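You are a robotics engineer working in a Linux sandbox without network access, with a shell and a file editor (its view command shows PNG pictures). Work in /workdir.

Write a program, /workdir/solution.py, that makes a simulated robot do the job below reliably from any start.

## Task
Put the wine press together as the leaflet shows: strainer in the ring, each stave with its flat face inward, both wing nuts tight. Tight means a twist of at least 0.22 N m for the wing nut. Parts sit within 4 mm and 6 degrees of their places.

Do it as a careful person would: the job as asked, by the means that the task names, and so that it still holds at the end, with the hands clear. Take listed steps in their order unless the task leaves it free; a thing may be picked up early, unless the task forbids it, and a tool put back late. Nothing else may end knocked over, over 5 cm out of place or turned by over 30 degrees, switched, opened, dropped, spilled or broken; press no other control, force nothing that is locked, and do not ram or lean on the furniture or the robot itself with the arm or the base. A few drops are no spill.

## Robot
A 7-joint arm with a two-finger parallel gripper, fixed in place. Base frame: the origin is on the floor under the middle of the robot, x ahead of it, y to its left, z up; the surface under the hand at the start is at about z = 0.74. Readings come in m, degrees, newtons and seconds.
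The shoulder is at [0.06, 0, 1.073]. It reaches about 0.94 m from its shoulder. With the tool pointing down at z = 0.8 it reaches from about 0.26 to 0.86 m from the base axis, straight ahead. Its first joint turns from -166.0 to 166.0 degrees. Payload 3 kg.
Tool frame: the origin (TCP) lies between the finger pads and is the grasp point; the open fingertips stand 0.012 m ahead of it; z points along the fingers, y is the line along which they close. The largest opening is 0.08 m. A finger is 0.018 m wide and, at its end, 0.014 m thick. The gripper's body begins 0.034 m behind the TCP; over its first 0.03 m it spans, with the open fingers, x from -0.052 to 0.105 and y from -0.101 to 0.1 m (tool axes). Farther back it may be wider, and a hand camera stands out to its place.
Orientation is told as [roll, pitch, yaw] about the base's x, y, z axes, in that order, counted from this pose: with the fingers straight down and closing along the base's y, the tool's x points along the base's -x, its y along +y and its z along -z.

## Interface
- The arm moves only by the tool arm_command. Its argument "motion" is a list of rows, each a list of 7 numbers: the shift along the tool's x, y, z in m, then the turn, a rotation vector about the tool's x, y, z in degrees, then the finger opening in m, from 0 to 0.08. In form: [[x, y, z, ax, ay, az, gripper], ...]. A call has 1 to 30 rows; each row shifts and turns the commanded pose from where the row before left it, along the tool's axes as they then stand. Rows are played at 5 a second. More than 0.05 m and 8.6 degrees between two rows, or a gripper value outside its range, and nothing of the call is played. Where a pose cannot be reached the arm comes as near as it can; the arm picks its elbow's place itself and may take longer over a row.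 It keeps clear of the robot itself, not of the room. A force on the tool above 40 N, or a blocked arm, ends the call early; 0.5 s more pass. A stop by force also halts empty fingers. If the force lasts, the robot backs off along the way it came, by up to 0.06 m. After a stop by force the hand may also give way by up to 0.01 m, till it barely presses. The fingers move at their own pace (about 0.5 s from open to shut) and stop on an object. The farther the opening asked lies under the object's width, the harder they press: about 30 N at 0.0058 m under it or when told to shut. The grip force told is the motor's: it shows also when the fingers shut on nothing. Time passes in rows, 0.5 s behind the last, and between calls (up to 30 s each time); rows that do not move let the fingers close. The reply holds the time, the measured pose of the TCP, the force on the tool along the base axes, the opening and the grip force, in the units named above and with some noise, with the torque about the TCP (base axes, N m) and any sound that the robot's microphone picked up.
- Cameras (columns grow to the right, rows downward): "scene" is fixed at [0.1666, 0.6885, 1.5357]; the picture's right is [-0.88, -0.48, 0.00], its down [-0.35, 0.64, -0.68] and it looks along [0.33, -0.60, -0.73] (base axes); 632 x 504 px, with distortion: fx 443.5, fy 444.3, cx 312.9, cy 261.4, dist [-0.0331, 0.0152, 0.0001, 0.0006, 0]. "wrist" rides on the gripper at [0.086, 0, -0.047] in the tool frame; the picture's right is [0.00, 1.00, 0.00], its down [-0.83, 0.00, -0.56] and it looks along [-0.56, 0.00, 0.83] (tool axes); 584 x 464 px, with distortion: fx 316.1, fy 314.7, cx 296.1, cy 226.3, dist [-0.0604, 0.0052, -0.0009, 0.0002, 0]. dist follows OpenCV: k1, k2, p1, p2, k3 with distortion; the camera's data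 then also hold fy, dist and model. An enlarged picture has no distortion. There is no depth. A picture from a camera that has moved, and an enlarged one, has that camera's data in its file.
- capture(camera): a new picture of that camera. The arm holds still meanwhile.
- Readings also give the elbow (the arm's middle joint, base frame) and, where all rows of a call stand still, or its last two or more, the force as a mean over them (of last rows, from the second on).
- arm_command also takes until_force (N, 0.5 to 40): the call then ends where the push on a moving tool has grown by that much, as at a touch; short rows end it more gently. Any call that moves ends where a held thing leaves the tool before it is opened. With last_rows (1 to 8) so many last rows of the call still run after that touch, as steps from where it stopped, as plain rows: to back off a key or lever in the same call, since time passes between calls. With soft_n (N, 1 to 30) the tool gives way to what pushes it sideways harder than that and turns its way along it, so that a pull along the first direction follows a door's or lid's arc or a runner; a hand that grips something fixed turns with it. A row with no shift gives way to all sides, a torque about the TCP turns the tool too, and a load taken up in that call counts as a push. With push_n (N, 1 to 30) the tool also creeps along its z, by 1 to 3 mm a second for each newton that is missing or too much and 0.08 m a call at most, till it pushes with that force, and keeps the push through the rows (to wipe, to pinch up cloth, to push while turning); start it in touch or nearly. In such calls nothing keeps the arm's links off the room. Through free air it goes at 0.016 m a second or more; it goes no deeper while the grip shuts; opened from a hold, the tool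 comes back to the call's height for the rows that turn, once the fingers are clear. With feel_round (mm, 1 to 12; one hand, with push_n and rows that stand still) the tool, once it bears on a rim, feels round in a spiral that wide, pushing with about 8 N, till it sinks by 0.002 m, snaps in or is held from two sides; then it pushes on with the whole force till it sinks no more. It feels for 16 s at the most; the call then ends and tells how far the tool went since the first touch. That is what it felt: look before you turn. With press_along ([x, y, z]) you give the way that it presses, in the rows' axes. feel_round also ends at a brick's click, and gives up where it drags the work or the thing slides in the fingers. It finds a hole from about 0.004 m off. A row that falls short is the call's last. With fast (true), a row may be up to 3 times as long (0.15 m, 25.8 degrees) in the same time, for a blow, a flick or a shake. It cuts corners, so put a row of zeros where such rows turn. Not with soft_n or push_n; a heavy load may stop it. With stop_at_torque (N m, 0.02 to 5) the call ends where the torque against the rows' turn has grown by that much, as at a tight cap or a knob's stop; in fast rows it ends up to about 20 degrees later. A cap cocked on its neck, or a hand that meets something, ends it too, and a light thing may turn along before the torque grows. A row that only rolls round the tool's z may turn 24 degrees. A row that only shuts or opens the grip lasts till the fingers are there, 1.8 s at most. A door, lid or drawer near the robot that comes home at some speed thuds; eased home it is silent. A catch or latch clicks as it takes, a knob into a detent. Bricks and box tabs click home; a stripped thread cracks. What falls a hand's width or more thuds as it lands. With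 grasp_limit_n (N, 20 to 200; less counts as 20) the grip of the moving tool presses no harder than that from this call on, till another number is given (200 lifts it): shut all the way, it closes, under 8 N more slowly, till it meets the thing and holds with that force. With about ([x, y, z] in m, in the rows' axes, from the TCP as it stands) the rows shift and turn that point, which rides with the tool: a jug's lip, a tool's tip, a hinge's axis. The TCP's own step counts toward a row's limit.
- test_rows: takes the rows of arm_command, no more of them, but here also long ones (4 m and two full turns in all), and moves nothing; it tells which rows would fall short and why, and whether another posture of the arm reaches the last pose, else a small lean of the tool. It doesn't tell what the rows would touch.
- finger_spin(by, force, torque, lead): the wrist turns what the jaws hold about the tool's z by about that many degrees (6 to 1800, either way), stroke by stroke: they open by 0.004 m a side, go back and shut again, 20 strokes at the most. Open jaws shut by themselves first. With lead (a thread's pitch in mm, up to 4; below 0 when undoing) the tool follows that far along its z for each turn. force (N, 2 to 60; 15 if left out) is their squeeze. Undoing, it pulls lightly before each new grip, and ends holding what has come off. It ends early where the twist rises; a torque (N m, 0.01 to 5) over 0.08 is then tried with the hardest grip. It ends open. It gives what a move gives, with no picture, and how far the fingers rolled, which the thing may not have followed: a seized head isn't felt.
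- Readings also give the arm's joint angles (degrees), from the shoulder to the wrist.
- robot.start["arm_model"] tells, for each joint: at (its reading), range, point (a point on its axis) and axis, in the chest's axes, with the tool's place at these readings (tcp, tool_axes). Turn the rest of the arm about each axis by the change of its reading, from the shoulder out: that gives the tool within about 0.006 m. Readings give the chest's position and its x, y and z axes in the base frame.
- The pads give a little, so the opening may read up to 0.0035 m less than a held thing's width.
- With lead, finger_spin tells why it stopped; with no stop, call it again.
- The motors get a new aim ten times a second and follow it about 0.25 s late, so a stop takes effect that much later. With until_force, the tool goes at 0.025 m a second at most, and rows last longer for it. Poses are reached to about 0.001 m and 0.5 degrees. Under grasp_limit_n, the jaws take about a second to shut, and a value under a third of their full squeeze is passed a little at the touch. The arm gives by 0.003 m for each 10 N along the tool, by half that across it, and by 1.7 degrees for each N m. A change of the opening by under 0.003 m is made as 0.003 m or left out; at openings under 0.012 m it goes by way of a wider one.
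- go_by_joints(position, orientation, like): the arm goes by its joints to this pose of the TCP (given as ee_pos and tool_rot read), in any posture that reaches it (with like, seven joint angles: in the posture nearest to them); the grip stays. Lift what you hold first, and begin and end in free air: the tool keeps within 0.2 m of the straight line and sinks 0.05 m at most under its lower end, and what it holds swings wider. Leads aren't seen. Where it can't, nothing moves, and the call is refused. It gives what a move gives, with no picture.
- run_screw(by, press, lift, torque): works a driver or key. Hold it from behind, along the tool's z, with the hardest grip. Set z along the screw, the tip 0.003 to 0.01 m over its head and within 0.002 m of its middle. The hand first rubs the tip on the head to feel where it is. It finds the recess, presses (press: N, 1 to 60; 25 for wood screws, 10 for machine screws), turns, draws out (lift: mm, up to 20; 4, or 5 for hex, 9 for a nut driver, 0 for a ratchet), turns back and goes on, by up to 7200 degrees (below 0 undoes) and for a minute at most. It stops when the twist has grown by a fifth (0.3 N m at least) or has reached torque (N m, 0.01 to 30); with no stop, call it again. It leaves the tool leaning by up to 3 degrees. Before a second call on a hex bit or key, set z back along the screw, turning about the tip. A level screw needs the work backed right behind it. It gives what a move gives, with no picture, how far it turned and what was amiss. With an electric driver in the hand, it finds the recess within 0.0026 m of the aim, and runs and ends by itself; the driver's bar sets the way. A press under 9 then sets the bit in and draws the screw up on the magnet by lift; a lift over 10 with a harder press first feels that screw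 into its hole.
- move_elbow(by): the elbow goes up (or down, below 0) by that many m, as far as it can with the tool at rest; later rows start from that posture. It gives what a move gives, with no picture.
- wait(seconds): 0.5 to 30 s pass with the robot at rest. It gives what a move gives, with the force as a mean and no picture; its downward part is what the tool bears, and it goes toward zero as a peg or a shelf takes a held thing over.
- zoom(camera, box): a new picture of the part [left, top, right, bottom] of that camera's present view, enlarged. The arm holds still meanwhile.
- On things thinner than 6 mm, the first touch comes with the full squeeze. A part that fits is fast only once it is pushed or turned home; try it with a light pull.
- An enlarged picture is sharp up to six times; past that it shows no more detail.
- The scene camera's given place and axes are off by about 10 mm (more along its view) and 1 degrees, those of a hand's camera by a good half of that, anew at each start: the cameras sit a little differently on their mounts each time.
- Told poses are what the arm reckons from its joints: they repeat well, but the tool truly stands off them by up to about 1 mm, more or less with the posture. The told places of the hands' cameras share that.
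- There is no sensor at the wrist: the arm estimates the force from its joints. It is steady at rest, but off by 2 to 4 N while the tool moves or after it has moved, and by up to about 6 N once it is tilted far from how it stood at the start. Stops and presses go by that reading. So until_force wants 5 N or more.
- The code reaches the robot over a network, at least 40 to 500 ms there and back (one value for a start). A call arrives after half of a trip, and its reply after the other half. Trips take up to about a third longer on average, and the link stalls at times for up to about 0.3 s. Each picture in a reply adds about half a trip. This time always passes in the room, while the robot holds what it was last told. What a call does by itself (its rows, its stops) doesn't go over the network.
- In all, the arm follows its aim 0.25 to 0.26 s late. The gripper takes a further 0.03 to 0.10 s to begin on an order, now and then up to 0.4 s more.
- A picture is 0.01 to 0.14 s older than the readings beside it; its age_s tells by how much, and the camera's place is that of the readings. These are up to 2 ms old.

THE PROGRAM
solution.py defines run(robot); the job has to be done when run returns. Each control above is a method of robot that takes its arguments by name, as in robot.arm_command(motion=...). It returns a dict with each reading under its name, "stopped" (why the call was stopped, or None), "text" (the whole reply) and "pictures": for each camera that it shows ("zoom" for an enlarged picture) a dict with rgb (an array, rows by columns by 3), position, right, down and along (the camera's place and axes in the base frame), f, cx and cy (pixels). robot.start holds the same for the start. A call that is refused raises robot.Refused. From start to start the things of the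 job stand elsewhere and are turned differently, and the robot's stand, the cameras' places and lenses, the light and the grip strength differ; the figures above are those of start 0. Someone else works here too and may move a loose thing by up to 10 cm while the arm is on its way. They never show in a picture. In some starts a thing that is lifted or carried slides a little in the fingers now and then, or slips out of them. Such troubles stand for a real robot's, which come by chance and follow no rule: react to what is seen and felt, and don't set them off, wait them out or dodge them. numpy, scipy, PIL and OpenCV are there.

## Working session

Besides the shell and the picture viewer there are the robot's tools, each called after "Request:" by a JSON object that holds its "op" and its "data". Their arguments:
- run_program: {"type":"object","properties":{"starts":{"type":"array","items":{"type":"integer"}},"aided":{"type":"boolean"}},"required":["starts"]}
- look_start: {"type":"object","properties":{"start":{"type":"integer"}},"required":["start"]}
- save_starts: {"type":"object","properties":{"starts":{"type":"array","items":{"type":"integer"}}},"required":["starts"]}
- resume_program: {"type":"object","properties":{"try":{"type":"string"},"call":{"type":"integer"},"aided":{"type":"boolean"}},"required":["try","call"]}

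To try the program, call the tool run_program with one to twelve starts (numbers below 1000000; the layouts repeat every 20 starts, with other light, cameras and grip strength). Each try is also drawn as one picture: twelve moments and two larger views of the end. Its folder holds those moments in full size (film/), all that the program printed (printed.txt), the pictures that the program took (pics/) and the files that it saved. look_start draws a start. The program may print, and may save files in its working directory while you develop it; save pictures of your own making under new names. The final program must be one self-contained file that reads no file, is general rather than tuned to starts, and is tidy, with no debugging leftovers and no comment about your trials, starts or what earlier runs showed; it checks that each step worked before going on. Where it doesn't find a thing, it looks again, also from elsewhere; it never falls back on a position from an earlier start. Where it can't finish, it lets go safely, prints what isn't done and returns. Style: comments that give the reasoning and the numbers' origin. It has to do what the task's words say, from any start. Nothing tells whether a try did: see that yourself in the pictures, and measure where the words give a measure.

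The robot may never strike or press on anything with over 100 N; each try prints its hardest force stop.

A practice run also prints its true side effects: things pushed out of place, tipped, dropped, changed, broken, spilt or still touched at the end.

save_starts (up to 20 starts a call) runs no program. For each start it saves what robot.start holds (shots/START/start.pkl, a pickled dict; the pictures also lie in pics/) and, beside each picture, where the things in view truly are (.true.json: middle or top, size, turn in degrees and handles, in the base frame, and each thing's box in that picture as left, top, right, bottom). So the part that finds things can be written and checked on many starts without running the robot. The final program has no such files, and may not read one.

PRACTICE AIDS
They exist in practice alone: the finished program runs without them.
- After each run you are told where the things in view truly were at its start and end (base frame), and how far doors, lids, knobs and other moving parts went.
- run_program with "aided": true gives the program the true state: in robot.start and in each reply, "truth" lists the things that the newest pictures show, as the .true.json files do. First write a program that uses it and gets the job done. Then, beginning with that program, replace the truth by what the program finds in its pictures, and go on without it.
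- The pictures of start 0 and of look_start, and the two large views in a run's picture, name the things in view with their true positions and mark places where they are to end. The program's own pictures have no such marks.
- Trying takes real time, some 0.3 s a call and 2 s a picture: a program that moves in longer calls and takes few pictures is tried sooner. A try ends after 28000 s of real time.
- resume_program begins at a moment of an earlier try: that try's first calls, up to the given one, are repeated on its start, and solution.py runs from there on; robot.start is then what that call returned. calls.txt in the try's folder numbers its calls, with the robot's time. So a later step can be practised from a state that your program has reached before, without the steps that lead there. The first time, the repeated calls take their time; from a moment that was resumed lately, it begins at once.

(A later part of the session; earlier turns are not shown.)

```bash
cd /workdir; cat src/h_job.py
```

```text
# -------------------------------------------------------------------------- the job

# The task allows 4 mm and 6 degrees; a margin is kept for the error of measuring.
GAP_ALLOWED, ANGLE_ALLOWED = 0.003, 4.5
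FARTHEST_STUD = 0.71   # from the shoulder; up to there the hand can lean every way to pass the handle


class Job(NutFitter):

    def __init__(self, arm):
        super().__init__(arm)
        ring, pan = self.ring, self.pan
        self.seats = {
            ring: Seat(pan, turns(shift(z=PAN_FLOOR), 30), PAN_RIM - PAN_FLOOR, (0.0, 0.005)),
            self.strainer: Seat(ring, turns(STANDING, 30), RING_HEIGHT),
            self.hoop: Seat(ring, turns(shift(z=SLOT_FLOOR + HOOP_STEP), 30), STAVE_LENGTH - HOOP_STEP, (0.01, 0.0115)),
            self.crossbar: Seat(pan, turns(shift(z=POST_SHOULDER - BAR_BOTTOM), 180), STUD_TOP - POST_SHOULDER,
                                vantage=(0.05, 0.04, -0.04))}
        self.slots = [Seat(ring, [slot], RING_HEIGHT - SLOT_FLOOR, (0.0, 0.004, 0.008, 0.0115)) for slot in SLOTS]

    def get_bearings(self):
        if not self.calibrated:
            self.survey()
            self.calibrate()
        self.survey()   # once more, now that the camera can be trusted
        self.find(self.ring)
        self.find(self.pan)
        for stud, x in zip(self.studs, (POST_X, -POST_X)):
            stud.pose, stud.carrier = self.pan.pose @ shift(x, 0, STUD_TOP), self.pan
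        self.find(self.crossbar)
        self.count_staves()

    def draw_nearer(self):
        """Draw the empty pan in by its rim if a stud is too far out for its nut to be turned.  That is done
        once, by less than the 5 cm that would count as out of place, and not over any other part."""
        pan = self.pan
        excess = max(norm((at(stud.pose) - SHOULDER)[:2]) for stud in self.studs) - FARTHEST_STUD
        shadow = pan.cloud() * [1, 1, 0] + UP * (self.table + 0.003)
        ways = [(min(excess, most), heading(bearing(SHOULDER - at(pan.pose)) + side))
                for most in (0.04, 0.025) for side in (0, 15, -15, 30, -30)]
        ways = [(by, way) for by, way in ways if self.room(shadow + by * way, *self.family(pan)) > 0.006]
        if excess < 0.01 or pan.attempts or not ways:
            return
        by, way = ways[0]
        tips = [hand_down(at(pan.pose) + (PAN_FLOOR + 0.004) * UP + 0.05 * way, yaw, pitch) @ shift(z=-FINGERTIP)
                for yaw in range(0, 360, 15) for pitch in (0, 10, -10, 20, -20)]
        # The fingertips meet the rim 25 mm on, where the hand still has to be clear of the posts.
        _, self.arm.opening, ((start,), _) = self.choose((0, 0.0, [[tip], [shift(*0.025 * way + 0.015 * UP) @ tip]])
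                                                         for tip in tips)
        self.travel(self.aloft(start))
        self.arm.rest()
        if not self.review() or self.descend(start) or not self.arm.feel(shift(*0.03 * way) @ start):
            raise Trouble("the pan is no longer where it was")
        pan.attempts, touch = 1, self.arm.aim
        self.arm.play(line(touch, shift(*(by + 0.004) * way) @ touch, 0.004))   # the arm gives by 4 mm or more
        self.put(pan, shift(*(at(self.arm.pose) - at(touch)) * [1, 1, 0]) @ pan.pose)
        self.arm.go(shift(*-0.015 * way) @ self.arm.aim)
        self.find(pan)

    def inspect(self, part, seat):
        """Measure a part that was let go in its seat; returns its shift and angle from there."""
        seated = min(map(seat.placed, seat.poses), key=lambda pose: norm(as_step(inv(pose) @ part.pose)[3:]))
        self.arm.go(raised(self.arm.aim, self.arm.aim[2, 3] + 0.02))
        self.arm.rest()
        picture = self.picture_of(part, 0.012)
        share, pose = max((self.fitted(part, pose, [0.001, 0.001, 0.002, 1.5, 1.5, 1.5], picture)
                           for pose in (seated, shift(z=0.006) @ seated)), key=by_merit)
        if share < SURE:
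            part.lost = True
            raise Trouble(f"the {part.name} is not to be seen in its place")
        part.pose = pose
        return seat.miss(part)

    def mount(self, part, seat):
        part.attempts += 1
        self.install(part, seat)
        self.let_go()
        for _ in range(5):
            gap, angle = self.inspect(part, seat)
            if norm(gap) < GAP_ALLOWED and angle < ANGLE_ALLOWED:
                part.carrier = seat.carrier
                return
            if not 0.001 < gap[2] < seat.entry:
                break
            # It hangs on its way down, and is pressed where it stands highest.
            points = part.cloud()
            top = apply(part.pose, [0, 0, STAVE_LENGTH]) if part.shapes is STAVE else points[points[:, 2].argmax()]
            self.press(top, gap[2] + 0.004, 10)
        raise Trouble(f"the {part.name} does not sit in its place")

    def mount_stave(self, seat):
        """A fallen stave goes first, since it is in the way; if it cannot be got at, it waits until the rack
        is emptier.  Of those in the rack the far ones go first, while the near ones need not be reached over."""
        def rank(stave):
            return stave.attempts, stave.carrier is not None, -norm(stave.centre() - SHOULDER)

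        for stave in sorted((stave for stave in self.staves if stave.carrier is not self.ring), key=rank):
            with contextlib.suppress(Stuck):
                if self.held in (None, stave):
                    return self.mount(stave, seat)
        raise Stuck("no stave can be brought to the slot")

    def steps(self):
        def mounting(part):
            return part.name, functools.partial(self.mount, part, self.seats[part])

        return [("finding the parts", self.get_bearings), ("drawing the pan into reach", self.draw_nearer),
                mounting(self.ring), mounting(self.strainer),
                *[(f"stave {i + 1}", functools.partial(self.mount_stave, slot)) for i, slot in enumerate(self.slots)],
                mounting(self.hoop),
                *[("laying out a wing nut", functools.partial(self.lay_out, nut)) for nut in self.nuts],
                mounting(self.crossbar),
                *[(f"wing nut {i + 1}", functools.partial(self.fit_nut, stud)) for i, stud in enumerate(self.studs)]]

    def persist(self, name, action, tries=10):
        """Do a step, and again from what is then seen if it goes wrong; False if it never works."""
        for self.setbacks in range(tries):
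            try:
                if self.setbacks:
                    self.recover()
                if self.held and self.setbacks % 2 == 0:   # a fresh grip may do better
                    self.set_down(self.held)
                action()
                return True
            except (Trouble, self.arm.robot.Refused, ValueError) as trouble:   # the last from an empty picture
                print(f"{name}: {trouble}")
        return False

    def withdraw(self):
        """Set down what is still held, and take the hand up and back, clear of everything."""
        self.recover()
        if self.held:
            self.set_down(self.held)
        self.travel(drawn_in(raised(self.arm.aim, self.ceiling() + 0.15), 0.4))

    def release(self):
        """The last resort: lower the held part until something bears it, and open the fingers."""
        self.descend(raised(self.arm.aim, self.table + self.hang(self.arm.aim) - 0.002))
        self.let_go()


def run(robot):
    job = Job(Arm(robot))
    undone = list(itertools.dropwhile(lambda step: job.persist(*step), job.steps()))
    if not job.persist("clearing the hand", job.withdraw, 2) and job.held:
        job.persist("letting go", job.release, 2)
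    print("Not done: " + ", ".join(name for name, _ in undone) if undone else "The wine press is assembled.")
```

```bash
cd /workdir; cp -r src bak/ctx10; cat src/d_bench.py
```

```text
# ------------------------------------------------------------- what is on the table

class Part:
    """A thing and where it is believed to be.  rests are the ways in which it can lie on the
    table, each with the height of the section that shows best from above.  Within the radius
    blind, that section may be covered by something else."""

    def __init__(self, name, shapes, colour=None, period=0, rests=(), blind=0.0):
        self.name, self.shapes, self.round = name, shapes, shapes in (HOOP, STRAINER, STUD)
        self.points = surface(shapes)
        self.middle = (self.points.min(0) + self.points.max(0)) / 2
        self.size = norm(self.points - self.middle).max()
        cover = place([Tube(0, blind, 0, 1)], STANDING)
        self.rests = [(rest, Stencil(place(shapes, rest), height, colour, period, cover)) for rest, height in rests]
        self.pose = None
        self.carrier = None   # the part that it sits in
        self.lost = False     # it fell, and its pose is only a guess
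        self.attempts = 0     # at mounting it

    def body(self):
        return place(self.shapes, self.pose)

    def cloud(self):
        return apply(self.pose, self.points)

    def centre(self):
        return apply(self.pose, self.middle)

    def root(self):
        return self.carrier.root() if self.carrier else self


def copies(part, count):
    return [copy.copy(part) for _ in range(count)]


def bodies(parts):
    return [item for part in parts for item in part.body()]


def resting(shapes, pose):
    """A pose with the same turn in which a part lies on the plane z = 0, with its middle over the origin."""
    points = surface(shapes)
    middle = apply(pose, (points.min(0) + points.max(0)) / 2)
    return shift(-middle[0], -middle[1], -apply(pose, points)[:, 2].min()) @ pose


STANDING = np.eye(4)
# A nut lies on its hub with the wings in the air, or is tipped onto them, or stands.
NUT_RESTS = [(resting(NUT, turn(x=90)), HUB_RADIUS), (resting(NUT, turn(x=118)), 0.007), (STANDING, 0.0115)]
NUT_ROCK = 18   # on its hub it can roll so far to either side, until a wing touches
STAVE_RESTS = [(resting(STAVE, turn(x=roll) @ turn(y=90)), 0.006) for roll in (0, 180, 90, -90)]

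# How far a thing may be off when a fit begins: a shift and a turn in level axes.
UNKNOWN = [0.004, 0.004, 0.004, 0.7, 0.7, 3]   # before the camera is calibrated
ROUGH = [0.004, 0.004, 0.0007, 0, 0, 4]   # after a stencil's match
NEAR = [0.0015, 0.0015, 0.0007, 0, 0, 1.5]   # when it has been measured before
SURE = 0.45   # agreement; a true fit gives 0.6 to 1, and a model laid on bare table 0.1 to 0.25


class Bench:
    """Finds and measures the things on the table, and keeps the hand clear of them."""

    def __init__(self, arm):
        self.arm = arm
        self.calibrated = False
        self.table = 0.74   # as the task tells it; the calibration measures it
        self.tallest = STUD_TOP   # of all that has stood on it
        self.tint = None    # the table's chroma
        self.spots = []     # the points from which all of the table can be seen
        self.top = None     # the table's top, as a body
        self.fixtures = []  # a body: the leaflet's stands, and walls beside the table
        self.pan = Part("pan", PAN, "red", 180, [(STANDING, PAN_FLOOR - 0.001)], blind=RING_OUT)
        self.ring = Part("ring", RING, "grey", 0, [(STANDING, RING_HEIGHT - 0.001)])
        self.strainer = Part("strainer", STRAINER, "grey", 0, [(STANDING, 0.003)])
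        self.rack = Part("rack", RACK, "wood", 180, [(STANDING, RACK_TOP - 0.001)])
        self.hoop = Part("hoop", HOOP, "red", 0, [(STANDING, HOOP_HEIGHT / 2)])
        self.crossbar = Part("crossbar", CROSSBAR, "red", 180, [(STANDING, BAR_TOP - 0.001)], blind=0.02)
        self.nuts = copies(Part("wing nut", NUT, "grey", 360, NUT_RESTS), 2)
        self.staves = copies(Part("stave", STAVE, "wood", 180, STAVE_RESTS), 12)
        self.studs = copies(Part("stud", STUD), 2)
        self.loose = [self.pan, self.rack, self.crossbar, self.hoop, self.ring, self.strainer, *self.nuts]
        self.held, self.grasp = None, None   # the part in the fingers, and its pose in the tool
        self.setbacks = 0   # in the present step

    def known(self, *but):
        if self.held:
            self.held.pose = self.arm.pose @ self.grasp
        return [part for part in self.loose + self.staves + self.studs if part.pose is not None and part not in but]

    def family(self, part):
        """A part and all that sits in it."""
        return [part] + [member for other in self.known() if other.carrier is part for member in self.family(other)]

    def put(self, part, pose):
        """Believe a part to be elsewhere, with all that sits in it."""
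        for member in self.family(part)[1:]:
            member.pose = pose @ inv(part.pose) @ member.pose
        part.pose = pose

    # -- clearance

    def leeway(self, points):
        return distance(points, self.fixtures).min()

    def room(self, points, *but):
        """The least distance from points to the known things, up to 15 mm."""
        least = min(0.015, self.leeway(points))
        for part in self.known(self.held, *but):
            if part.lost:
                continue
            near = points[norm(points - part.centre()) < part.size + max(least, 0)]
            if len(near):
                least = min(least, distance(near, part.body()).min())
        return least

    def outline(self, tool):
        """Points all over the hand and its load."""
        points = hand_points(self.arm.opening if self.held is None else round(self.arm.width, 3))
        if self.held:
            points = np.vstack([points, apply(self.grasp, self.held.points)])
        return apply(tool, points)

    def ceiling(self):
        """Above this height nothing is in the way, wherever someone may have pushed it."""
        for part in self.known(self.held):
            self.tallest = max(self.tallest, 0 if part.lost else part.cloud()[:, 2].max() - self.table)
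        return self.table + self.tallest + 0.015

    def hang(self, tool):
        """How far the hand and its load reach down under the TCP."""
        return tool[2, 3] - self.outline(tool)[:, 2].min()

    def aloft(self, tool):
        """The pose over another in which the hand and its load are above the ceiling."""
        return raised(tool, max(tool[2, 3], self.ceiling() + self.hang(tool)))

    def descend(self, tool, force=6.0):
        """Go straight to a pose, plainly while there is room and then by feel; True at a touch."""
        def roomy(pose):
            points = self.outline(pose)
            return points[:, 2].min() > self.table + 0.012 and self.room(points) > 0.008

        way = line(self.arm.aim, tool, 0.007)
        free = list(itertools.takewhile(roomy, way))
        if len(free) == len(way):
            self.arm.go(tool, pace=ROW_SINK)
            return False
        if len(free) > 3:
            self.arm.go(free[-2], pace=ROW_SINK)
        return self.arm.feel(tool, force)

    def route(self, start, end):
        """Poses round the base, by way of the table's near part where the fixtures are in the way."""
        for radius in (np.inf, 0.6, 0.5, 0.4):
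            A, B = drawn_in(start, radius), drawn_in(end, radius)
            way = arc(start, end) if radius == np.inf else line(start, A) + arc(A, B) + line(B, end)
            least = min(0.005, self.leeway(self.outline(start)), self.leeway(self.outline(end))) - 0.002
            if all(self.leeway(self.outline(pose)) > least for pose in way):
                return way
        raise Stuck("there is no clear way for the hand")

    def travel(self, goal):
        """Up, round the base above all the parts, and down to a pose."""
        arm = self.arm
        safe = self.ceiling() + max(map(self.hang, [arm.aim, *arc(arm.aim, goal)]))
        start, end = (raised(pose, max(pose[2, 3], safe)) for pose in (arm.aim, goal))
        # A row of rest at the corner keeps the lagging arm from cutting it.
        rise = line(arm.aim, start) + [start] if start[2, 3] > arm.aim[2, 3] + 0.002 else []
        if not arm.follow(rise + self.route(start, end), must=False) or arm.is_twisted():
            # By its joints the arm swings wide, so that is done higher up and well inside the table.
            plumb = [from_polar(polar(pose) * [1, 1, 1, 1, 0, 0]) for pose in (arm.aim, end)]
            high = max(arm.aim[2, 3], safe + 0.05, self.ceiling() + self.hang(plumb[0]) + 0.05)
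            A, B = (drawn_in(raised(pose, high), 0.55) for pose in plumb)
            arm.follow(line(arm.aim, raised(arm.aim, high)), must=False)
            if arm.pose[2, 3] < safe - 0.01:
                raise Trouble("the arm cannot rise")
            arm.follow(arc(arm.aim, A), must=False)
            arm.untwist(B)
            arm.follow(arc(arm.aim, end))
        if end[2, 3] > goal[2, 3] + 0.002 and self.descend(goal):
            raise Trouble("the hand met something on its way down")

    def crowding(self, tool, opening, but):
        """A cost for coming near things; it is infinite if the hand has under 1.5 mm.  The forearm's
        place is less sure, since the elbow wanders, so it is kept 4 cm from the press where possible."""
        points = apply(tool, hand_points(opening))
        room = self.room(points, *but)
        if room < 0.0015 or points[:, 2].min() < self.table + 0.001:
            return np.inf
        press = [part for part in self.known(self.held) if part in (self.pan, self.hoop, self.crossbar)]
        gap = min([0.04] + [distance(part.cloud()[::3], forearm(tool)).min() for part in press])
        if gap < 0.003:
            return np.inf
        return 10 * (1 - room / 0.015) ** 2 + 30 * (1 - gap / 0.04) ** 2 + 100 * max(0, 0.05 - self.leeway(points))

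    def choose(self, options, *but):
        """The cheapest of some (cost, opening, legs, ...) that is all in reach and clear.  A leg is a
        list of tool poses: the hand enters it from above, goes through it in lines, and leaves it upward."""
        options, ratings, random = list(options), {}, np.random.default_rng(self.setbacks)

        def rate(measure, tool, *more):
            key = (tool.round(4) + 0.0).tobytes(), measure, more
            if key not in ratings:
                ratings[key] = measure(tool, *more)
            return ratings[key]

        def detour(tool):
            """After a setback chance has a say, so that the next attempt is not just the same."""
            return 0.03 * turning(self.arm.aim, tool) + 3 * self.setbacks * random.random()

        def is_clear(leg, opening):
            stops = [self.aloft(leg[0]), *leg, self.aloft(leg[-1])]
            return strain(stops[0]) < np.inf and all(rate(self.crowding, pose, opening, but) < np.inf
                                                     for pair in zip(stops, stops[1:]) for pose in line(*pair, 0.01))

        # Clearance takes long to work out, so it is added only to the options that lead so far.
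        queue = [(cost + sum(rate(strain, pose) for leg in legs for pose in leg) + rate(detour, legs[0][0]), 0, i)
                 for i, (cost, _, legs, *_) in enumerate(options)]
        heapq.heapify(queue)
        asked = 0
        while queue and queue[0][0] < np.inf and asked < 30:
            total, done, i = heapq.heappop(queue)
            _, opening, legs, *_ = options[i]
            poses = [pose for leg in legs for pose in leg]
            if done < len(poses):
                heapq.heappush(queue, (total + rate(self.crowding, poses[-1 - done], opening, but), done + 1, i))
            elif all(is_clear(leg, opening) for leg in legs):
                if self.arm.reaches([p for pair in zip([self.arm.aim, *poses], poses) for p in arc(*pair)]):
                    return options[i]
                asked += 1
        raise Stuck("no pose of the hand is both in reach and clear")

    # -- looking

    def free_sight(self):
        """The line of sight, in the camera's axes, round which the held part hides least."""
        def hidden_share(sight):
            cone = sight + np.vstack([r * heading(np.arange(0, 360, 30)) for r in (0.1, 0.2, 0.3)])
            eye = self.arm.mount
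            return hidden(apply(eye, 0.5 * cone), at(eye), place(self.held.shapes, self.grasp)).mean()

        sights = np.array([(0, 0, 1), (0, -0.42, 1), (0.55, -0.25, 1), (-0.55, -0.25, 1)])
        return min(sights, key=hidden_share) if self.held else sights[0]

    def look_at(self, point, yaw=None, pitch=34, height=0.0):
        """Bring a point into plain view, from as low as is safe."""
        options, sight = [], self.free_sight()
        for tilt in (pitch, pitch - 15, pitch - 30, pitch + 15):
            low = self.ceiling() + self.hang(hand_down([0, 0, 0], 0, tilt))
            for turned in range(-180, 180, 30):
                way = turned + (bearing(point - SHOULDER) if yaw is None else yaw)
                cost = 0.5 * abs(tilt - pitch) + (0 if yaw is None else 0.5 * abs(turned))
                options.append((cost, self.arm.opening, [[self.arm.view(point, way, tilt, max(low, height), sight)]]))
        self.travel(self.choose(options)[2][0][0])
        self.arm.rest()

    def picture_of(self, part, margin=0.008, *poses):
        """An enlarged picture of a part, which would also show it in some other poses."""
        self.known()
        points = np.vstack([apply(pose, part.points[::3]) for pose in (part.pose, *poses)])
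        return self.arm.picture(np.vstack([points + margin * d for d in (*np.eye(3), *-np.eye(3))]))

    def fitted(self, part, pose, spread, *pictures, frame=None):
        """(agreement, pose) for a part near some pose."""
        frame = level(apply(pose, part.middle), yaw_of(pose)) if frame is None else frame
        others = bodies(other for other in self.known(*self.family(part)) if not other.lost)
        others += moved(bodies(self.family(part)[1:]), pose @ inv(part.pose)) if part.pose is not None else []
        motion, share = fit(pictures, place(part.shapes, pose), frame, np.multiply(spread, [1] * 5 + [not part.round]),
                            others)
        return share, motion @ pose

    def measure(self, part, spread):
        """Fit a part to a picture; it is moved only if the picture bears it out."""
        share, pose = self.fitted(part, part.pose, spread, self.picture_of(part, 0.005 + 2 * max(spread[:3])))
        if share > SURE:
            self.put(part, pose)
        return share > SURE

    def guesses(self, part, picture, centre, radius):
        """(score, pose) for what looks like a part in a picture and lies clear of the other parts.
        The leaflet is left out, since the parts are drawn on it."""
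        picture = copy.copy(picture)
        picture.screen = picture.screen + self.fixtures + (self.held.body() if self.held else [])
        others = [other for other in self.known(*self.family(part)) if other is not self.held and not other.lost]
        twins = [other for other in others if other.shapes is part.shapes]
        larger = [other for other in others if other.size > part.size and other is not self.rack]
        rack, found = bodies(other for other in others if other is self.rack), []
        for rest, stencil in part.rests:
            for score, spot in stencil.matches(picture, self.tint, centre, radius):
                if (score > 0.25 and all(norm((at(spot) - twin.centre())[:2]) > 0.012 for twin in twins)
                        and all(norm((at(spot) - other.centre())[:2]) > 0.4 * other.size for other in larger)):
                    on_rack = distance(at(spot) + 0.01 * UP, rack) < 0
                    found.append((score, shift(z=RACK_TOP * on_rack) @ spot @ rest))
        return sorted(found, key=lambda guess: -guess[0])

    def recognise(self, part):
        """(agreement, pose, picture) for a part in view that is up to 3 cm from where it is believed to be.
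        Until the camera is calibrated, it may also seem higher or lower than it is by as much."""
        spread, radius, lifts = (ROUGH, 0.03, [0]) if self.calibrated else (UNKNOWN, 0.045, np.arange(-3, 4) / 100)
        picture, trials = self.picture_of(part, 0.03), []
        centres = [np.r_[part.centre()[:2], self.table + lift] for lift in lifts]
        for guess in [part.pose] + [T for centre in centres for _, T in self.guesses(part, picture, centre, radius)]:
            if part is self.pan:
                guess = self.with_spout(guess, picture)
            elif part is self.rack:
                guess = min(guess, guess @ turn(z=180), key=lambda T: abs(wrap(yaw_of(T) - yaw_of(part.pose))))
            trials.append(self.fitted(part, guess, self.play_of(part, guess, spread), picture))
        if part is self.ring:   # the stencil does not tell where the slots are
            _, best = max(trials, key=by_merit)
            trials += [self.fitted(part, best @ turn(z=yaw), self.play_of(part, best, spread), picture)
                       for yaw in range(-15, 15, 5)]
        return *max(trials, key=by_merit), picture

    def identify(self, part, pose):
        """Look closely where a part seems to be; True if it is there."""
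        self.put(part, pose)
        self.fill_rack()
        self.look_at(part.centre())
        share, pose, _ = self.recognise(part)
        if share > SURE:
            self.put(part, pose)
            part.lost = False
        return share > SURE

    def play_of(self, part, pose, spread):
        """A lying nut can rock on its hub, a stave has play in its hole, and what has fallen onto
        something else may lie aslant."""
        if part.lost and apply(pose, part.points)[:, 2].min() > self.table + 0.01:
            return np.add(spread, [0, 0, 0.004, 4, 4, 0])
        if part.shapes is NUT:
            return np.add(spread, [0, 0, -0.0004, 2, 7, 2] if lean_of(pose) > 45 else [0, 0, -0.0004, 0, 0, 4])
        return np.add(spread, [0, 0, 0, 1, 1, 0]) if part.shapes is STAVE else spread

    def with_spout(self, pose, picture):
        """Of the pan's two ways round, the one that has red paint where the spout belongs."""
        def paint(way):
            patch = apply(way, SPOUT + np.stack(np.meshgrid([-0.004, 0, 0.004], [-0.01, -0.005, 0], [0]), -1)[:, :, 0])
            return material("red", chroma(picture.sample(picture.project(patch))) - self.tint).mean()
        return max(pose, pose @ turn(z=180), key=paint)

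    def overview(self, spot):
        """A wide picture from half a metre over a point of the table."""
        self.look_at(spot, bearing(spot - SHOULDER), height=self.table + 0.42)
        return self.arm.picture()

    def find(self, part):
        """Measure a part, or what it sits in: where it was, else round there, else anywhere on the table."""
        part = part.root()
        before = part.pose
        if before is not None and self.identify(part, before):
            return
        spots = self.spots
        if before is not None:
            near = np.r_[part.centre()[:2], self.table]
            spots = [near] + sorted(spots, key=lambda spot: norm(spot - near))
        for spot in spots:
            for _, pose in self.guesses(part, self.overview(spot), spot, 0.42)[:3]:
                if part is self.rack and before is not None and abs(wrap(yaw_of(pose) - yaw_of(before))) > 90:
                    pose = pose @ turn(z=180)   # the rack is alike both ways round, but its staves are not
                if distance(at(pose), self.top) < 0 and self.identify(part, pose):
                    return
        if before is not None:
            self.put(part, before)
        raise Trouble(f"the {part.name} is nowhere to be seen")

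    def review(self):
        """Check the tall things in view before the hand goes down among them.  False if one was not
        where it had been, and the arm has gone to look for it."""
        picture = self.arm.picture()
        for part in (self.pan, self.rack, self.crossbar):
            if part in self.known(self.held) and part.carrier is None and not part.lost:
                points = part.cloud()[::5]
                covered = hidden(points, picture.eye, picture.screen + bodies(self.known(*self.family(part))))
                in_view = np.mean(picture.inside(picture.project(points), 10) & ~covered) > 0.75
                if in_view and self.fitted(part, part.pose, NEAR, picture)[0] < SURE:
                    before = part.pose
                    self.find(part)
                    if norm(part.cloud() - apply(before, part.points)).max() > 0.004:
                        return False
        return True

    # -- first steps

    def survey(self):
        """Look over the table and note where the parts seem to be.  The fixed camera is too coarse
        for them, but it is aimed at the work place."""
        scene = Picture(self.arm.robot.start["pictures"]["scene"])
        middle = bearing(apply(scene.pose, [0, 0, (self.table - scene.eye[2]) / scene.pose[2, 2]]) - SHOULDER)
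        # A picture spans 70 degrees of the arm's round, so that the first three overlap by half and
        # reach to the table's sides.  The others give a second look.
        self.spots = [np.r_[(SHOULDER + radius * heading(np.clip(middle + side, -150, 150)))[:2], self.table]
                      for side, radius in ((-36, 0.54), (0, 0.54), (36, 0.54), (18, 0.62), (-18, 0.62))]
        views = [(self.overview(spot), spot) for spot in self.spots[:3]]
        flats = [flat_view(picture, spot, 0.15, 0.01) for picture, spot in views]
        self.tint = np.median(np.vstack([chroma(colours[seen]) for colours, seen, _ in flats]), 0)
        self.map_table(views, middle)
        self.map_stands([picture for picture, _ in views])
        for part in self.known():
            part.pose = None
        for part in self.loose:
            found = [guess for picture, spot in views for guess in self.guesses(part, picture, spot, 0.42)[:1]]
            part.pose = max(found, key=by_merit, default=(0, None))[1]
        self.fill_rack()

    def map_table(self, views, ahead):
        """Find the table's edges.  What stands beside it is not known, so the hand may pass its sides
        by 6 cm at most."""
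        bare = []
        for picture, spot in views:
            colours, seen, points = flat_view(picture, spot, 0.6, 0.008)
            # The floor can be of the table's hue, but it is much lighter.
            light = colours.mean(-1) - np.median(colours[seen & (norm(points - spot) < 0.2)].mean(-1))
            like = seen & (norm(chroma(colours) - self.tint) < 0.07) & (light < 0.4)
            _, labels, stats, _ = cv2.connectedComponentsWithStats(
                cv2.morphologyEx(like.astype(np.uint8), cv2.MORPH_OPEN, np.ones((3, 3))))
            bare.append(points[labels == 1 + stats[1:, cv2.CC_STAT_AREA].argmax()])
        bare = np.vstack(bare)

        def edge(way):
            """How suddenly, and how far along a bearing, the bare wood begins."""
            counts, depths = np.histogram(bare @ heading(way), np.arange(-1.5, 1.5, 0.02))
            rises = counts[2:] - counts[:-2]
            return rises.max(), depths[1 + rises.argmax()]

        yaw = max(ahead + np.arange(-45, 46), key=lambda way: edge(way)[0])
        frame, near = level(UP * self.table, yaw), edge(yaw)[1]
        local = apply(inv(frame), bare)
        (_, right, _), (far, left, _) = np.percentile(local[local[:, 0] > near], [0.2, 99.8], axis=0)
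        self.top = place([box(near, far, right, left, -1, 1)], frame)
        self.fixtures = place([box(-2, 2, left + 0.06, 3, -1, 2), box(-2, 2, -3, right - 0.06, -1, 2)], frame)

    def map_stands(self, pictures):
        """Find the leaflet's stands by the straight edge of card at their feet.  They face the robot's
        side of the table, or have their backs to it."""
        ahead = yaw_of(self.top[0][1])
        back = np.r_[(SHOULDER + 0.8 * heading(ahead))[:2], self.table]
        self.look_at(back, ahead, 5, self.table + 0.42)
        askew, feet = turn(z=ahead - 35), []
        stencil = Stencil(place(STAND_FOOT, askew), 0.005, "grey", 70, place(BEHIND_FOOT, askew), 0.005)
        found = [(score, pose @ askew, picture) for picture in [*pictures, self.arm.picture()]
                 for score, pose in stencil.matches(picture, self.tint, back, 0.6, 4) if score > 0.45]
        for _, foot, picture in sorted(found, key=lambda match: -match[0]):
            before = apply(foot, [[-0.03, y, 0] for y in (-0.15, 0, 0.15)])
            if distance(before, self.top).max() < 0.03 and all(norm(at(foot) - other) > 0.35 for other in feet):
                colours, seen, points = flat_view(picture, at(foot), 0.25, 0.005)
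                colours = colours[seen & (distance(points, place(STAND_FOOT, foot @ shift(0.03, 0, -0.005))) < 0)]
                printed = np.sum(chroma(colours)[:, 0] > self.tint[0] + 0.1) > 40   # its drawings are red and brown
                self.fixtures += place(STANDS[printed], foot)
                feet.append(at(foot))

    def calibrate(self):
        """The camera sits some millimetres off its told place.  The ring has sharp edges, and seen
        from all sides it has to be in one place, which tells that error and the table's height."""
        self.find(self.ring)
        pictures, poses = [], []
        for yaw, pitch in ((-80, -5), (0, 45), (20, -10), (95, 0), (180, 0)):
            self.look_at(self.ring.centre(), bearing(self.ring.centre() - SHOULDER) + yaw, pitch)
            share, pose, picture = self.recognise(self.ring)
            turned = yaw_of(pose) - yaw_of(self.ring.pose)
            if share > SURE and abs(wrap(turned, 30)) < 3:   # the slots agree, and are counted from the same one
                pictures.append(picture)
                poses.append(pose @ turn(z=wrap(turned, 30) - turned))
        if len(pictures) < 4:
            raise Trouble("the ring was not to be seen from enough sides")
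        correction, pose, wander = solve_camera(pictures, RING, poses, self.table)
        if wander > 0.002:   # the arm's reckoning is good to about half of that
            raise Trouble("the ring did not stay where it was")
        self.arm.correction, self.table, self.calibrated = correction, pose[2, 3], True
        self.arm.match_frames(pictures)

    def fill_rack(self):
        for stave, hole in zip(self.staves, RACK_HOLES):
            if self.rack.pose is not None and stave.pose is None:
                stave.pose, stave.carrier = self.rack.pose @ hole, self.rack

    def count_staves(self):
        """Find the rack, and see from the side which way the staves in it face."""
        self.find(self.rack)
        ways = [yaw_of(self.rack.pose) + side for side in (90, -90)]
        self.look_at(self.rack.centre() + UP * 0.06,
                     min(ways, key=lambda way: abs(wrap(way - bearing(self.rack.centre() - SHOULDER) - 20))), 10)
        picture = self.picture_of(self.rack, 0.06)
        leads = np.array([self.lead_of_other_face(stave, picture) for stave in self.staves])
        for stave, lead in zip(self.staves, leads):
            if lead + leads.mean() > 0:   # where one is hard to make out, its fellows speak for it
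                stave.pose = stave.pose @ turn(z=180)

    def lead_of_other_face(self, stave, picture):
        """How much better a stave fits a picture when it is turned about."""
        spread = [0.0007, 0.0007, 0.0005, 0.7, 0.7, 1]
        this, other = (self.fitted(stave, stave.pose @ turn(z=yaw), spread, picture)[0] for yaw in (0, 180))
        return other - this
```

```bash
cd /workdir; cat src/e_handler.py
```

```text
# ------------------------------------------------------------------- pick and place

class Seat:
    """Where a part is to go.

    poses are in the carrier's axes, or in the base frame if there is none, and any of them will do.
    entry is how far above its seat the part meets the rim that guides it.  drops are the heights at
    which it may be let go, and twist is how far it has to be turned clockwise before that.  vantage
    is the step of the tool that brings the seat into sight where the part hides it."""

    def __init__(self, carrier, poses, entry=0.0, drops=(0.0,), twist=0, costs=None, vantage=(0, 0, 0)):
        self.carrier, self.poses, self.entry, self.drops, self.twist = carrier, poses, entry, drops, twist
        self.costs, self.vantage = costs or [0] * len(poses), shift(*vantage)

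    def placed(self, pose):
        return self.carrier.pose @ pose if self.carrier else pose

    def ways(self, grasp):
        """(cost, legs, seat pose, drop) for each way to set in a part that is held so."""
        for (pose, cost), drop in itertools.product(zip(self.poses, self.costs), self.drops):
            goal = self.placed(pose)
            tool = shift(z=drop) @ goal @ inv(grasp)
            if tool[2, 2] > -0.45:
                continue
            turned = [swung(tool, at(goal), -angle) for angle in range(self.twist, 0, -25)]
            yield cost + 500 * drop, [[tool, *turned[::-1]]], pose, drop

    def miss(self, part):
        """The shift from the nearest seat pose to a part, and the angle between the two."""
        errors = [(part.centre() - apply(self.placed(pose), part.middle), as_step(inv(self.placed(pose)) @ part.pose))
                  for pose in self.poses]
        return min(((gap, norm(d[3:5] if part.round else d[3:])) for gap, d in errors),
                   key=lambda error: norm(error[0]) + 0.001 * error[1])


class Landing(Seat):
    """Spots of the table for a part.  If it is laid down, the hand has to get at it again with a lean of
    30 degrees, from which it can be stood up."""

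    def __init__(self, part, poses, costs):
        super().__init__(None, poses, costs=costs)
        self.middle = part.middle

    def ways(self, grasp):
        for cost, legs, pose, drop in super().ways(grasp):
            if 45 < lean_of(pose) < 135:
                legs = legs + [[hand_down(apply(pose, self.middle) + 0.015 * UP, bearing(pose[:3, 2]), 30)]]
            yield cost, legs, pose, drop


def turns(pose, period):
    return [pose @ turn(z=yaw) for yaw in range(0, 360, period)]


# A grip is (cost, opening, width of the part, tool pose in the part's axes).

def wall_grips(radius, width, top):
    """On a ring's wall, between two slots.  It takes 10 mm of wall to keep the far side from sagging."""
    return [(abs(pitch), width + 0.014, width,
             turn(z=angle) @ hand_down([radius, 0, top + FINGERTIP - 0.01], yaw, pitch))
            for angle in range(15, 360, 30) for yaw in (90, -90) for pitch in (0, 12)]


def stave_grip(yaw, pitch, depth):
    """The fingertips' lowest corner is depth under the top, and the pads' middle on the stave's axis."""
    hand = hand_down([0, 0, 0], yaw, pitch)
    corner = FINGERTIP * np.cos(np.radians(pitch)) + 0.009 * abs(np.sin(np.radians(pitch)))
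    return shift(*-0.006 * hand[:2, 2], STAVE_LENGTH - depth + corner) @ hand


RING_GRIPS = wall_grips((RING_IN + RING_OUT) / 2, RING_OUT - RING_IN, RING_HEIGHT)
HOOP_GRIPS = wall_grips((HOOP_IN + HOOP_OUT) / 2, HOOP_OUT - HOOP_IN, HOOP_HEIGHT)
STRAINER_GRIPS = [(0, 0.035, 0.018, hand_down([0, 0, KNOB_TOP - 0.005], yaw, pitch))
                  for yaw in range(0, 360, 30) for pitch in (0, -12, 12, 25)]
# On the handle's hub.  For reach the hand may lean and turn, as far as the handle stays clear of it.
CROSSBAR_GRIPS = [(abs(skew) + 0.5 * abs(pitch), 0.04, 0.02, hand_down([0, 0, HANDLE_HEIGHT], yaw + skew, pitch))
                  for yaw in (0, 180) for skew in (0, 20, -20) for pitch in range(-24, 33, 8)]
# Across its thickness a stave can be set in between its neighbours.  A deep grip holds best, but next
# to a post the hand has to stay higher, above the step.  Across its width, the fingers have to stay
# above the neighbours, and they keep to one side where another stave leans on it.
STAVE_GRIPS = [(cost + 0.1 * abs(pitch), width + 0.008, width, shift(middle) @ stave_grip(yaw + half, pitch, depth))
               for cost, width, middle, yaw, depth in ((0, 0.013, 0.0015, 90, 0.03), (12, 0.01, 0, 90, 0.0135),
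                                                       (24, 0.0238, 0, 0, 0.016), (32, 0.0238, 0, 0, 0.009),
                                                       (45, 0.0238, 0.006, 0, 0.012), (45, 0.0238, -0.006, 0, 0.012))
               for half in (0, 180) for pitch in range(-60, 61, 10)]


def lying_nut_grip(tilt, yaw, pitch, gap):
    """Across the tips of a nut that lies so tilted.  One tip may rest on the table, so the pads' lowest
    corner goes right under the tips, to a gap above the table."""
    rest, hand = resting(NUT, turn(x=tilt)), hand_down([0, 0, 0], yaw, pitch)
    side = 1 if hand[2, 0] < 0 else -1
    lowest, under = apply(hand, [[side * x, 0, FINGERTIP] for x in (0.009, 0.009 * np.tanh(abs(pitch) / 22))])
    tips = apply(rest, [0, 0, WING_MIDDLE])
    return inv(rest) @ shift(*(tips - under)[:2], gap - lowest[2]) @ hand


# Across the wings' tips.  On a standing nut the pads' ends pass the tips' middle by 9 mm, or by
# less where the hand has to stay clear of the crossbar's handle.
NUT_GRIPS = [(cost, 0.058, 2 * WING_REACH, hand_down([0, 0, WING_MIDDLE], yaw, pitch) @ shift(z=past - FINGERTIP))
             for cost, past in ((0, 0.009), (8, 0.0055), (14, 0.003), (23, 0.001), (33, 0.0))
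             for yaw in (90, -90) for pitch in range(-60, 61, 10)]
LYING_NUT_GRIPS = [(cost + abs(tilt) - 90, 0.058, 2 * WING_REACH, lying_nut_grip(tilt, yaw, pitch, gap))
                   for tilt in (90, -90, 118, -118) for cost, gap in ((0, 0.0013), (8, 0.0022)) for yaw in (90, -90)
                   for pitch in (0, 12, -12, 22, -22, 30, -30, 40, -40)]
# Where something is in the way of that, a nut can be moved by its hub: round it if it stands, and by
# its two faces, with one finger between the wings, if it lies.
HUB_GRIPS = [(30, 0.034, 2 * HUB_RADIUS, hand_down([0, 0, 0.014], yaw, pitch))
             for yaw in (0, 180) for pitch in range(-45, 46, 15)]
HUB_GRIPS += [(30, 0.044, 0.0145, shift(z=0.007) @ turn(x=side + tipped) @ hand_down([0, 0, 0.006], yaw, pitch))
              for side in (90, -90) for tipped in (0, 28, -28) for yaw in (0, 180) for pitch in range(-45, 46, 15)]


def stray_grips():
    """On a stave that lies anyhow.  The flatter the hand comes, the nearer it keeps to the end on its
    side, so that the stave stays clear of the palm.  The fingertips pass its axis by up to 4 mm."""
    grips, stave = [], surface(STAVE)
    for (width, yaw), half, pitch in itertools.product(((0.013, 90), (0.0238, 0)), (0, 180), range(-150, 151, 10)):
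        for slide, (cost, past) in itertools.product((0, 0.015, -0.015), ((0, 0.004), (10, 0.001))):
            along = 0.035 * np.cos(np.radians(pitch)) + slide
            tool = hand_down([0.0015, 0, STAVE_LENGTH / 2 + along], yaw + half, pitch) @ shift(z=past - FINGERTIP)
            tool = tool @ shift(z=-0.009 / np.tan(np.radians(np.clip(abs(wrap(pitch, 180)), 40, 90))))
            if abs(along) < 0.035 and distance(stave, place(hand_shapes(0.08)[4:], tool)).min() > 0.004:
                grips.append((cost + 300 * abs(slide), width + 0.01, width, tool))
    return grips


GRIPS = {"ring": RING_GRIPS, "strainer": STRAINER_GRIPS, "stave": STAVE_GRIPS, "hoop": HOOP_GRIPS,
         "crossbar": CROSSBAR_GRIPS, "wing nut": NUT_GRIPS}
MOVING_GRIPS = {**GRIPS, "stave": stray_grips(), "wing nut": NUT_GRIPS + LYING_NUT_GRIPS + HUB_GRIPS}
# (cost, pose) in which to set a part down on the table.  Lying down is for when the arm cannot turn
# it upright in one go.  A nut falls back on its base from a tilt of up to 40 degrees.
NUT_LANDINGS = [(0, 0), (5, 15), (10, 28), (100, 90), (200, 118)]
LANDINGS = {"stave": [(0, STANDING), (0, OTHER_END_UP)] + [(100, rest) for rest, _ in STAVE_RESTS],
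            "wing nut": [(cost, resting(NUT, turn(x=sign * tilt))) for cost, tilt in NUT_LANDINGS for sign in (1, -1)]}

IN_HAND = [0.0015, 0.0007, 0.002, 1.5, 2.5, 1.5]   # how far a part may shift and turn in the fingers
# Rounds of tries for a part that lands on the rim of its seat, in level axes with x as the hand's.
# The seats take a part from about 1.3 mm off.
SEARCH = [[(0, 0), (0, 0)], [(0, 0), (0.0015, 0), (-0.0015, 0)], [(0, 0), (0, 0.0013), (0, -0.0013)],
          [(0, 0), (0.003, 0), (-0.003, 0)]]


class Handler(Bench):
    """Takes parts, carries them, and sets them in by sight and by feel."""

    def __init__(self, arm):
        super().__init__(arm)
        self.hold_width = 0.0

    def sight(self, part):
        """Measure a part from where the hand is; False if it is not there."""
        before = part.pose
        spread = NEAR if part.carrier else np.multiply(NEAR, [2, 2, 1, 1, 1, 2])
        if not self.measure(part, self.play_of(part, before, spread)):
            return False
        # The ring has 1.5 mm of play in the pan; what has moved it farther has moved the whole press.
        return part is not self.ring or part.carrier is None or norm((at(part.pose) - at(self.pan.pose))[:2]) < 0.003

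    def choose_grip(self, part, grips, seat):
        """A grip in which the fingers close on nothing but the part, and with which it can be set into a seat."""
        options = []
        for grip in grips:
            cost, opening, width, hold = grip
            tool = part.pose @ hold
            if tool[2, 2] < -0.45 and self.room(apply(tool, finger_points(width)), part) > 0.001:
                leg = [tool @ shift(z=-0.08), tool]
                options += [(cost + more, opening, [leg, *legs], grip) for more, legs, *_ in seat.ways(inv(hold))]
        return self.choose(options, part)[3]

    def take(self, part, grips, seat):
        """Pick a part up for a seat."""
        obscure = False   # it is in its place, but does not show well from where the hand comes
        for _ in range(4):
            _, opening, width, hold = self.choose_grip(part, grips, seat)
            self.arm.opening = opening
            self.travel(self.aloft(part.pose @ hold @ shift(z=-0.08)))
            self.arm.rest()
            here, before = self.arm.aim, part.cloud()
            if not self.review():
                continue
            if self.arm.aim is not here:
                self.travel(here)
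                self.arm.rest()
            if not (self.sight(part) or obscure):
                self.find(part)
                obscure = norm(part.cloud() - before).max() < 0.003
            elif norm(part.cloud() - before).max() < 0.006:
                break
        else:
            raise Trouble(f"the {part.name} is not where it seems to be")
        if any(self.descend(part.pose @ hold @ shift(z=-back)) for back in (0.08, 0.035)):
            raise Trouble(f"the hand met something on its way to the {part.name}")
        self.arm.rest()
        if not (self.sight(part) or obscure):
            raise Trouble(f"the {part.name} is no longer where it was")
        tool = part.pose @ hold
        self.arm.go(tool @ shift(z=-0.028))
        if self.descend(tool) and norm(at(self.arm.pose) - at(tool)) > 0.002:
            raise Trouble(f"the hand met something on its way to the {part.name}")
        self.arm.grip(0.0)
        # The pads give, so that the opening may read up to 3.5 mm under the width.
        if not width - 0.0035 < self.arm.width < width + 0.2 * opening:
            self.arm.grip(opening)
            raise Trouble(f"the fingers did not close on the {part.name}")
        self.held, self.grasp, self.hold_width = part, inv(self.arm.pose) @ part.pose, self.arm.width
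        # The fingers centre the part between them.
        self.grasp = shift(y=-apply(self.grasp, at(hold))[1]) @ self.grasp
        part.carrier = None
        self.arm.go(raised(self.arm.aim, self.arm.aim[2, 3] + 0.024), pace=0.012)

    def check_hold(self):
        """See how the part hangs in the fingers now; False if it has turned so far that plans have to change."""
        part, before = self.held, self.grasp
        if self.arm.width < 0.002:
            raise Trouble(f"the {part.name} has slipped out of the fingers")
        slid = [shift(z=slide) @ before for slide in ((0, 0.012, 0.024) if part.shapes is STAVE else (0, 0.012))]
        picture = self.picture_of(part, 0.012, self.arm.pose @ slid[-1])
        spread, grasps = np.array(IN_HAND), slid + [turn(y=pivot) @ before for pivot in (10, -10, 20, -20)]
        if part.shapes is STAVE:
            # The pads lie flat on it, so that it can hardly but slide and pivot.  The pivot shows at its far end.
            spread = spread * [1, 1, 1, 0.2, 1, 0.15]
            ends = apply(part.pose, [[0, 0, 0.003], [0, 0, STAVE_LENGTH - 0.003]])
            if hidden(ends, picture.eye, bodies(other for other in self.known(part) if other.shapes is STAVE)).any():
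                spread, grasps = spread * [0, 0.5, 0.5, 1, 0, 0], slid[:2]
            else:   # from so near its steps show plainly which face is the flat one
                grasps.insert(0, before @ shift(2 * np.clip(inv(before)[0, 3], 0, 0.0015)) @ turn(z=180))
        trials = [self.fitted(part, part.pose, spread, picture, frame=self.arm.pose)]
        for grasp in grasps:
            if max(trials, key=by_merit)[0] < 0.85:
                share, pose = self.fitted(part, self.arm.pose @ grasp, spread * [3, 1, 3, 2, 2, 1], picture,
                                          frame=self.arm.pose)
                trials.append((share - 0.1, pose))   # a far guess has to do clearly better
        share, pose = max(trials, key=by_merit)
        if share > SURE:
            self.grasp = inv(self.arm.pose) @ pose
        self.known()
        return norm(as_step(inv(before) @ self.grasp)[3:]) < 8

    def bring(self, seat):
        """Carry the held part over its seat and measure both; returns the seat pose and the drop."""
        for _ in range(4):
            _, _, ((tool, *_), *_), pose, drop = self.choose((cost, round(self.hold_width + 0.006, 3), *more)
                                                             for cost, *more in seat.ways(self.grasp))
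            self.travel(self.aloft(tool @ seat.vantage))
            self.arm.rest()
            here = self.arm.aim
            if not (self.check_hold() and self.review()):
                continue
            if self.arm.aim is not here:
                self.travel(here)
                self.arm.rest()
            if seat.carrier is None or self.sight(seat.carrier):
                return pose, drop
            self.find(seat.carrier)
        raise Trouble(f"the {seat.carrier.name} is not where it seems to be")

    def set_in(self, seat, holds=None):
        """Lower the held part into its seat, trying round about if it lands on the rim.  It may pivot there,
        which shows only where it hangs free, so each round of tries begins from above."""
        for offsets in SEARCH:
            pose, drop = self.bring(seat)
            ahead = turn(z=yaw_of(self.arm.aim))
            if any(self.lower(seat, pose, drop, apply(ahead, [x, y, 0]), holds) for x, y in offsets):
                return
        raise Trouble(f"the {self.held.name} does not go in")

    def lower(self, seat, pose, drop, offset, holds):
        """One try at a seat; True if the part is in.  holds is the test of that, where its height does not tell."""
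        arm, part = self.arm, self.held

        def tool_at(height, aside=(0, 0, 0)):
            goal = seat.placed(pose)
            if part.round:
                goal = goal @ turn(z=yaw_of(inv(goal) @ arm.pose @ self.grasp))
            return shift(*aside) @ shift(z=height) @ goal @ inv(self.grasp)

        # From just over the rim both are measured again, in the posture that counts.
        hover = tool_at(seat.entry + 0.007) @ seat.vantage
        arm.go(raised(tool_at(0) if hover[2, 3] > arm.aim[2, 3] else hover, max(hover[2, 3], arm.aim[2, 3])))
        if self.descend(hover):
            if seat.carrier is None and arm.pose[2, 3] - hover[2, 3] < 0.012:
                return True   # it hangs lower than was thought, and is on the table already
            raise Trouble(f"the {part.name} met something on its way down")
        arm.rest()
        if not self.check_hold():
            raise Trouble(f"the {part.name} has turned in the fingers")
        if seat.carrier and not self.sight(seat.carrier):
            raise Trouble(f"the {seat.carrier.name} is no longer where it was")
        arm.go(raised(tool_at(0, offset), arm.aim[2, 3] - 0.003))
        self.descend(tool_at(drop or -0.002, offset))
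        height = arm.pose[2, 3] - tool_at(0)[2, 3]
        if drop + 0.002 < height < seat.entry - 0.004:   # past the rim, and held up by friction
            arm.feel(tool_at(drop or -0.002, offset), 10)
        arm.rest()
        if holds:
            done = holds(height)
        else:
            self.check_hold()   # on a rim it may have given way in the fingers
            gap, angle = seat.miss(part)
            done = gap[2] < max(drop + 0.003, seat.entry / 2) and angle < 5
        if not done:
            arm.go(raised(arm.aim, max(arm.aim[2, 3] + 0.005, tool_at(seat.entry + 0.005)[2, 3])), pace=0.01)
        return done

    def let_go(self, clear=0.007):
        """Open the fingers just clear of the part and back away from it."""
        part = self.held
        self.known()
        self.held = None
        self.arm.grip(round(self.hold_width + clear, 3))
        self.arm.go(raised(self.arm.aim, self.arm.aim[2, 3] + 0.03), pace=0.015)
        return part

    def free_spots(self, part):
        """Three points of the table that are in easy reach and have the most room round them."""
        radii, ways = (grid.ravel() for grid in np.meshgrid(np.arange(0.36, 0.66, 0.03), np.arange(-150, 150, 4)))
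        spots = (SHOULDER + radii[:, None] * heading(ways)) * [1, 1, 0] + UP * self.table
        gaps = [norm(spots[:, None, :2] - other.cloud()[::7, :2]).min(1) for other in self.known(part)]
        room = np.min([*gaps, distance(spots, self.fixtures), -2 * distance(spots, self.top)], axis=0)
        merit = np.minimum(room, 0.16) - 0.15 * abs(radii - 0.5) - 0.05 * norm(spots - part.centre())
        chosen = []
        for _ in range(3):
            chosen.append(spots[merit.argmax()])
            merit[norm(spots - chosen[-1]) < 0.08] = -np.inf
        return chosen

    def landing(self, part):
        """Where and how a part may be set down."""
        landings = LANDINGS.get(part.name, [(0, STANDING)])
        if self.held is part:   # if it hangs too badly for any of them, it is let go just over the table
            landings = landings + [(cost + 300, shift(z=0.008) @ pose) for cost, pose in landings]
        costs, poses = zip(*[(cost + 3 * rank, level(spot, yaw) @ pose)
                             for rank, spot in enumerate(self.free_spots(part))
                             for yaw in range(0, 360, 30) for cost, pose in landings])
        return Landing(part, poses, costs)

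    def set_down(self, part):
        """Move a part to a free spot of the table, upright if the arm can manage that."""
        if self.held is not part:
            self.take(part, MOVING_GRIPS[part.name], self.landing(part))
        self.set_in(self.landing(part), lambda height: True)
        self.let_go(0.012)
        part.pose = shift(z=self.table - part.cloud()[:, 2].min()) @ part.pose
        self.find(part)

    def install(self, part, seat, holds=None):
        """Bring a part into its seat, by way of the table if it lies badly or hangs badly in the fingers."""
        if part.pose is None or part.lost:
            self.find(part)
        for _ in range(6):
            if self.held or lean_of(part.pose) < 30:
                with contextlib.suppress(Stuck):
                    if self.held is None:
                        self.take(part, GRIPS[part.name], seat)
                    return self.set_in(seat, holds)
            self.set_down(part)
        raise Stuck(f"the {part.name} cannot be brought to its place")

    def recover(self):
        """After a trouble: note what has fallen, and get clear of whatever was touched."""
        self.arm.rest()
        if self.held and self.arm.width < 0.002:
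            self.known()
            part, self.held = self.held, None
            part.lost, part.attempts = True, 0
            while part.cloud()[:, 2].min() > self.table + 0.002 and self.room(part.cloud()) > 0:
                part.pose = shift(z=-0.002) @ part.pose
        rise = np.clip(self.aloft(self.arm.aim)[2, 3] - self.arm.aim[2, 3], 0, 0.03)
        self.arm.play(line(self.arm.aim, raised(self.arm.aim, self.arm.aim[2, 3] + rise), 0.01))

    def press(self, point, depth, force):
        """Push down on a point with the shut fingertips, by depth at most."""
        tips = [hand_down(point, yaw, pitch) @ shift(z=-FINGERTIP)
                for yaw in range(0, 360, 15) for pitch in (0, 10, -10)]
        _, self.arm.opening, ((above,),) = self.choose((0, 0.0, [[shift(z=0.006) @ tip]]) for tip in tips)
        self.travel(above)
        self.arm.feel(shift(z=-0.006 - depth) @ above, force)
        self.arm.go(above)
```

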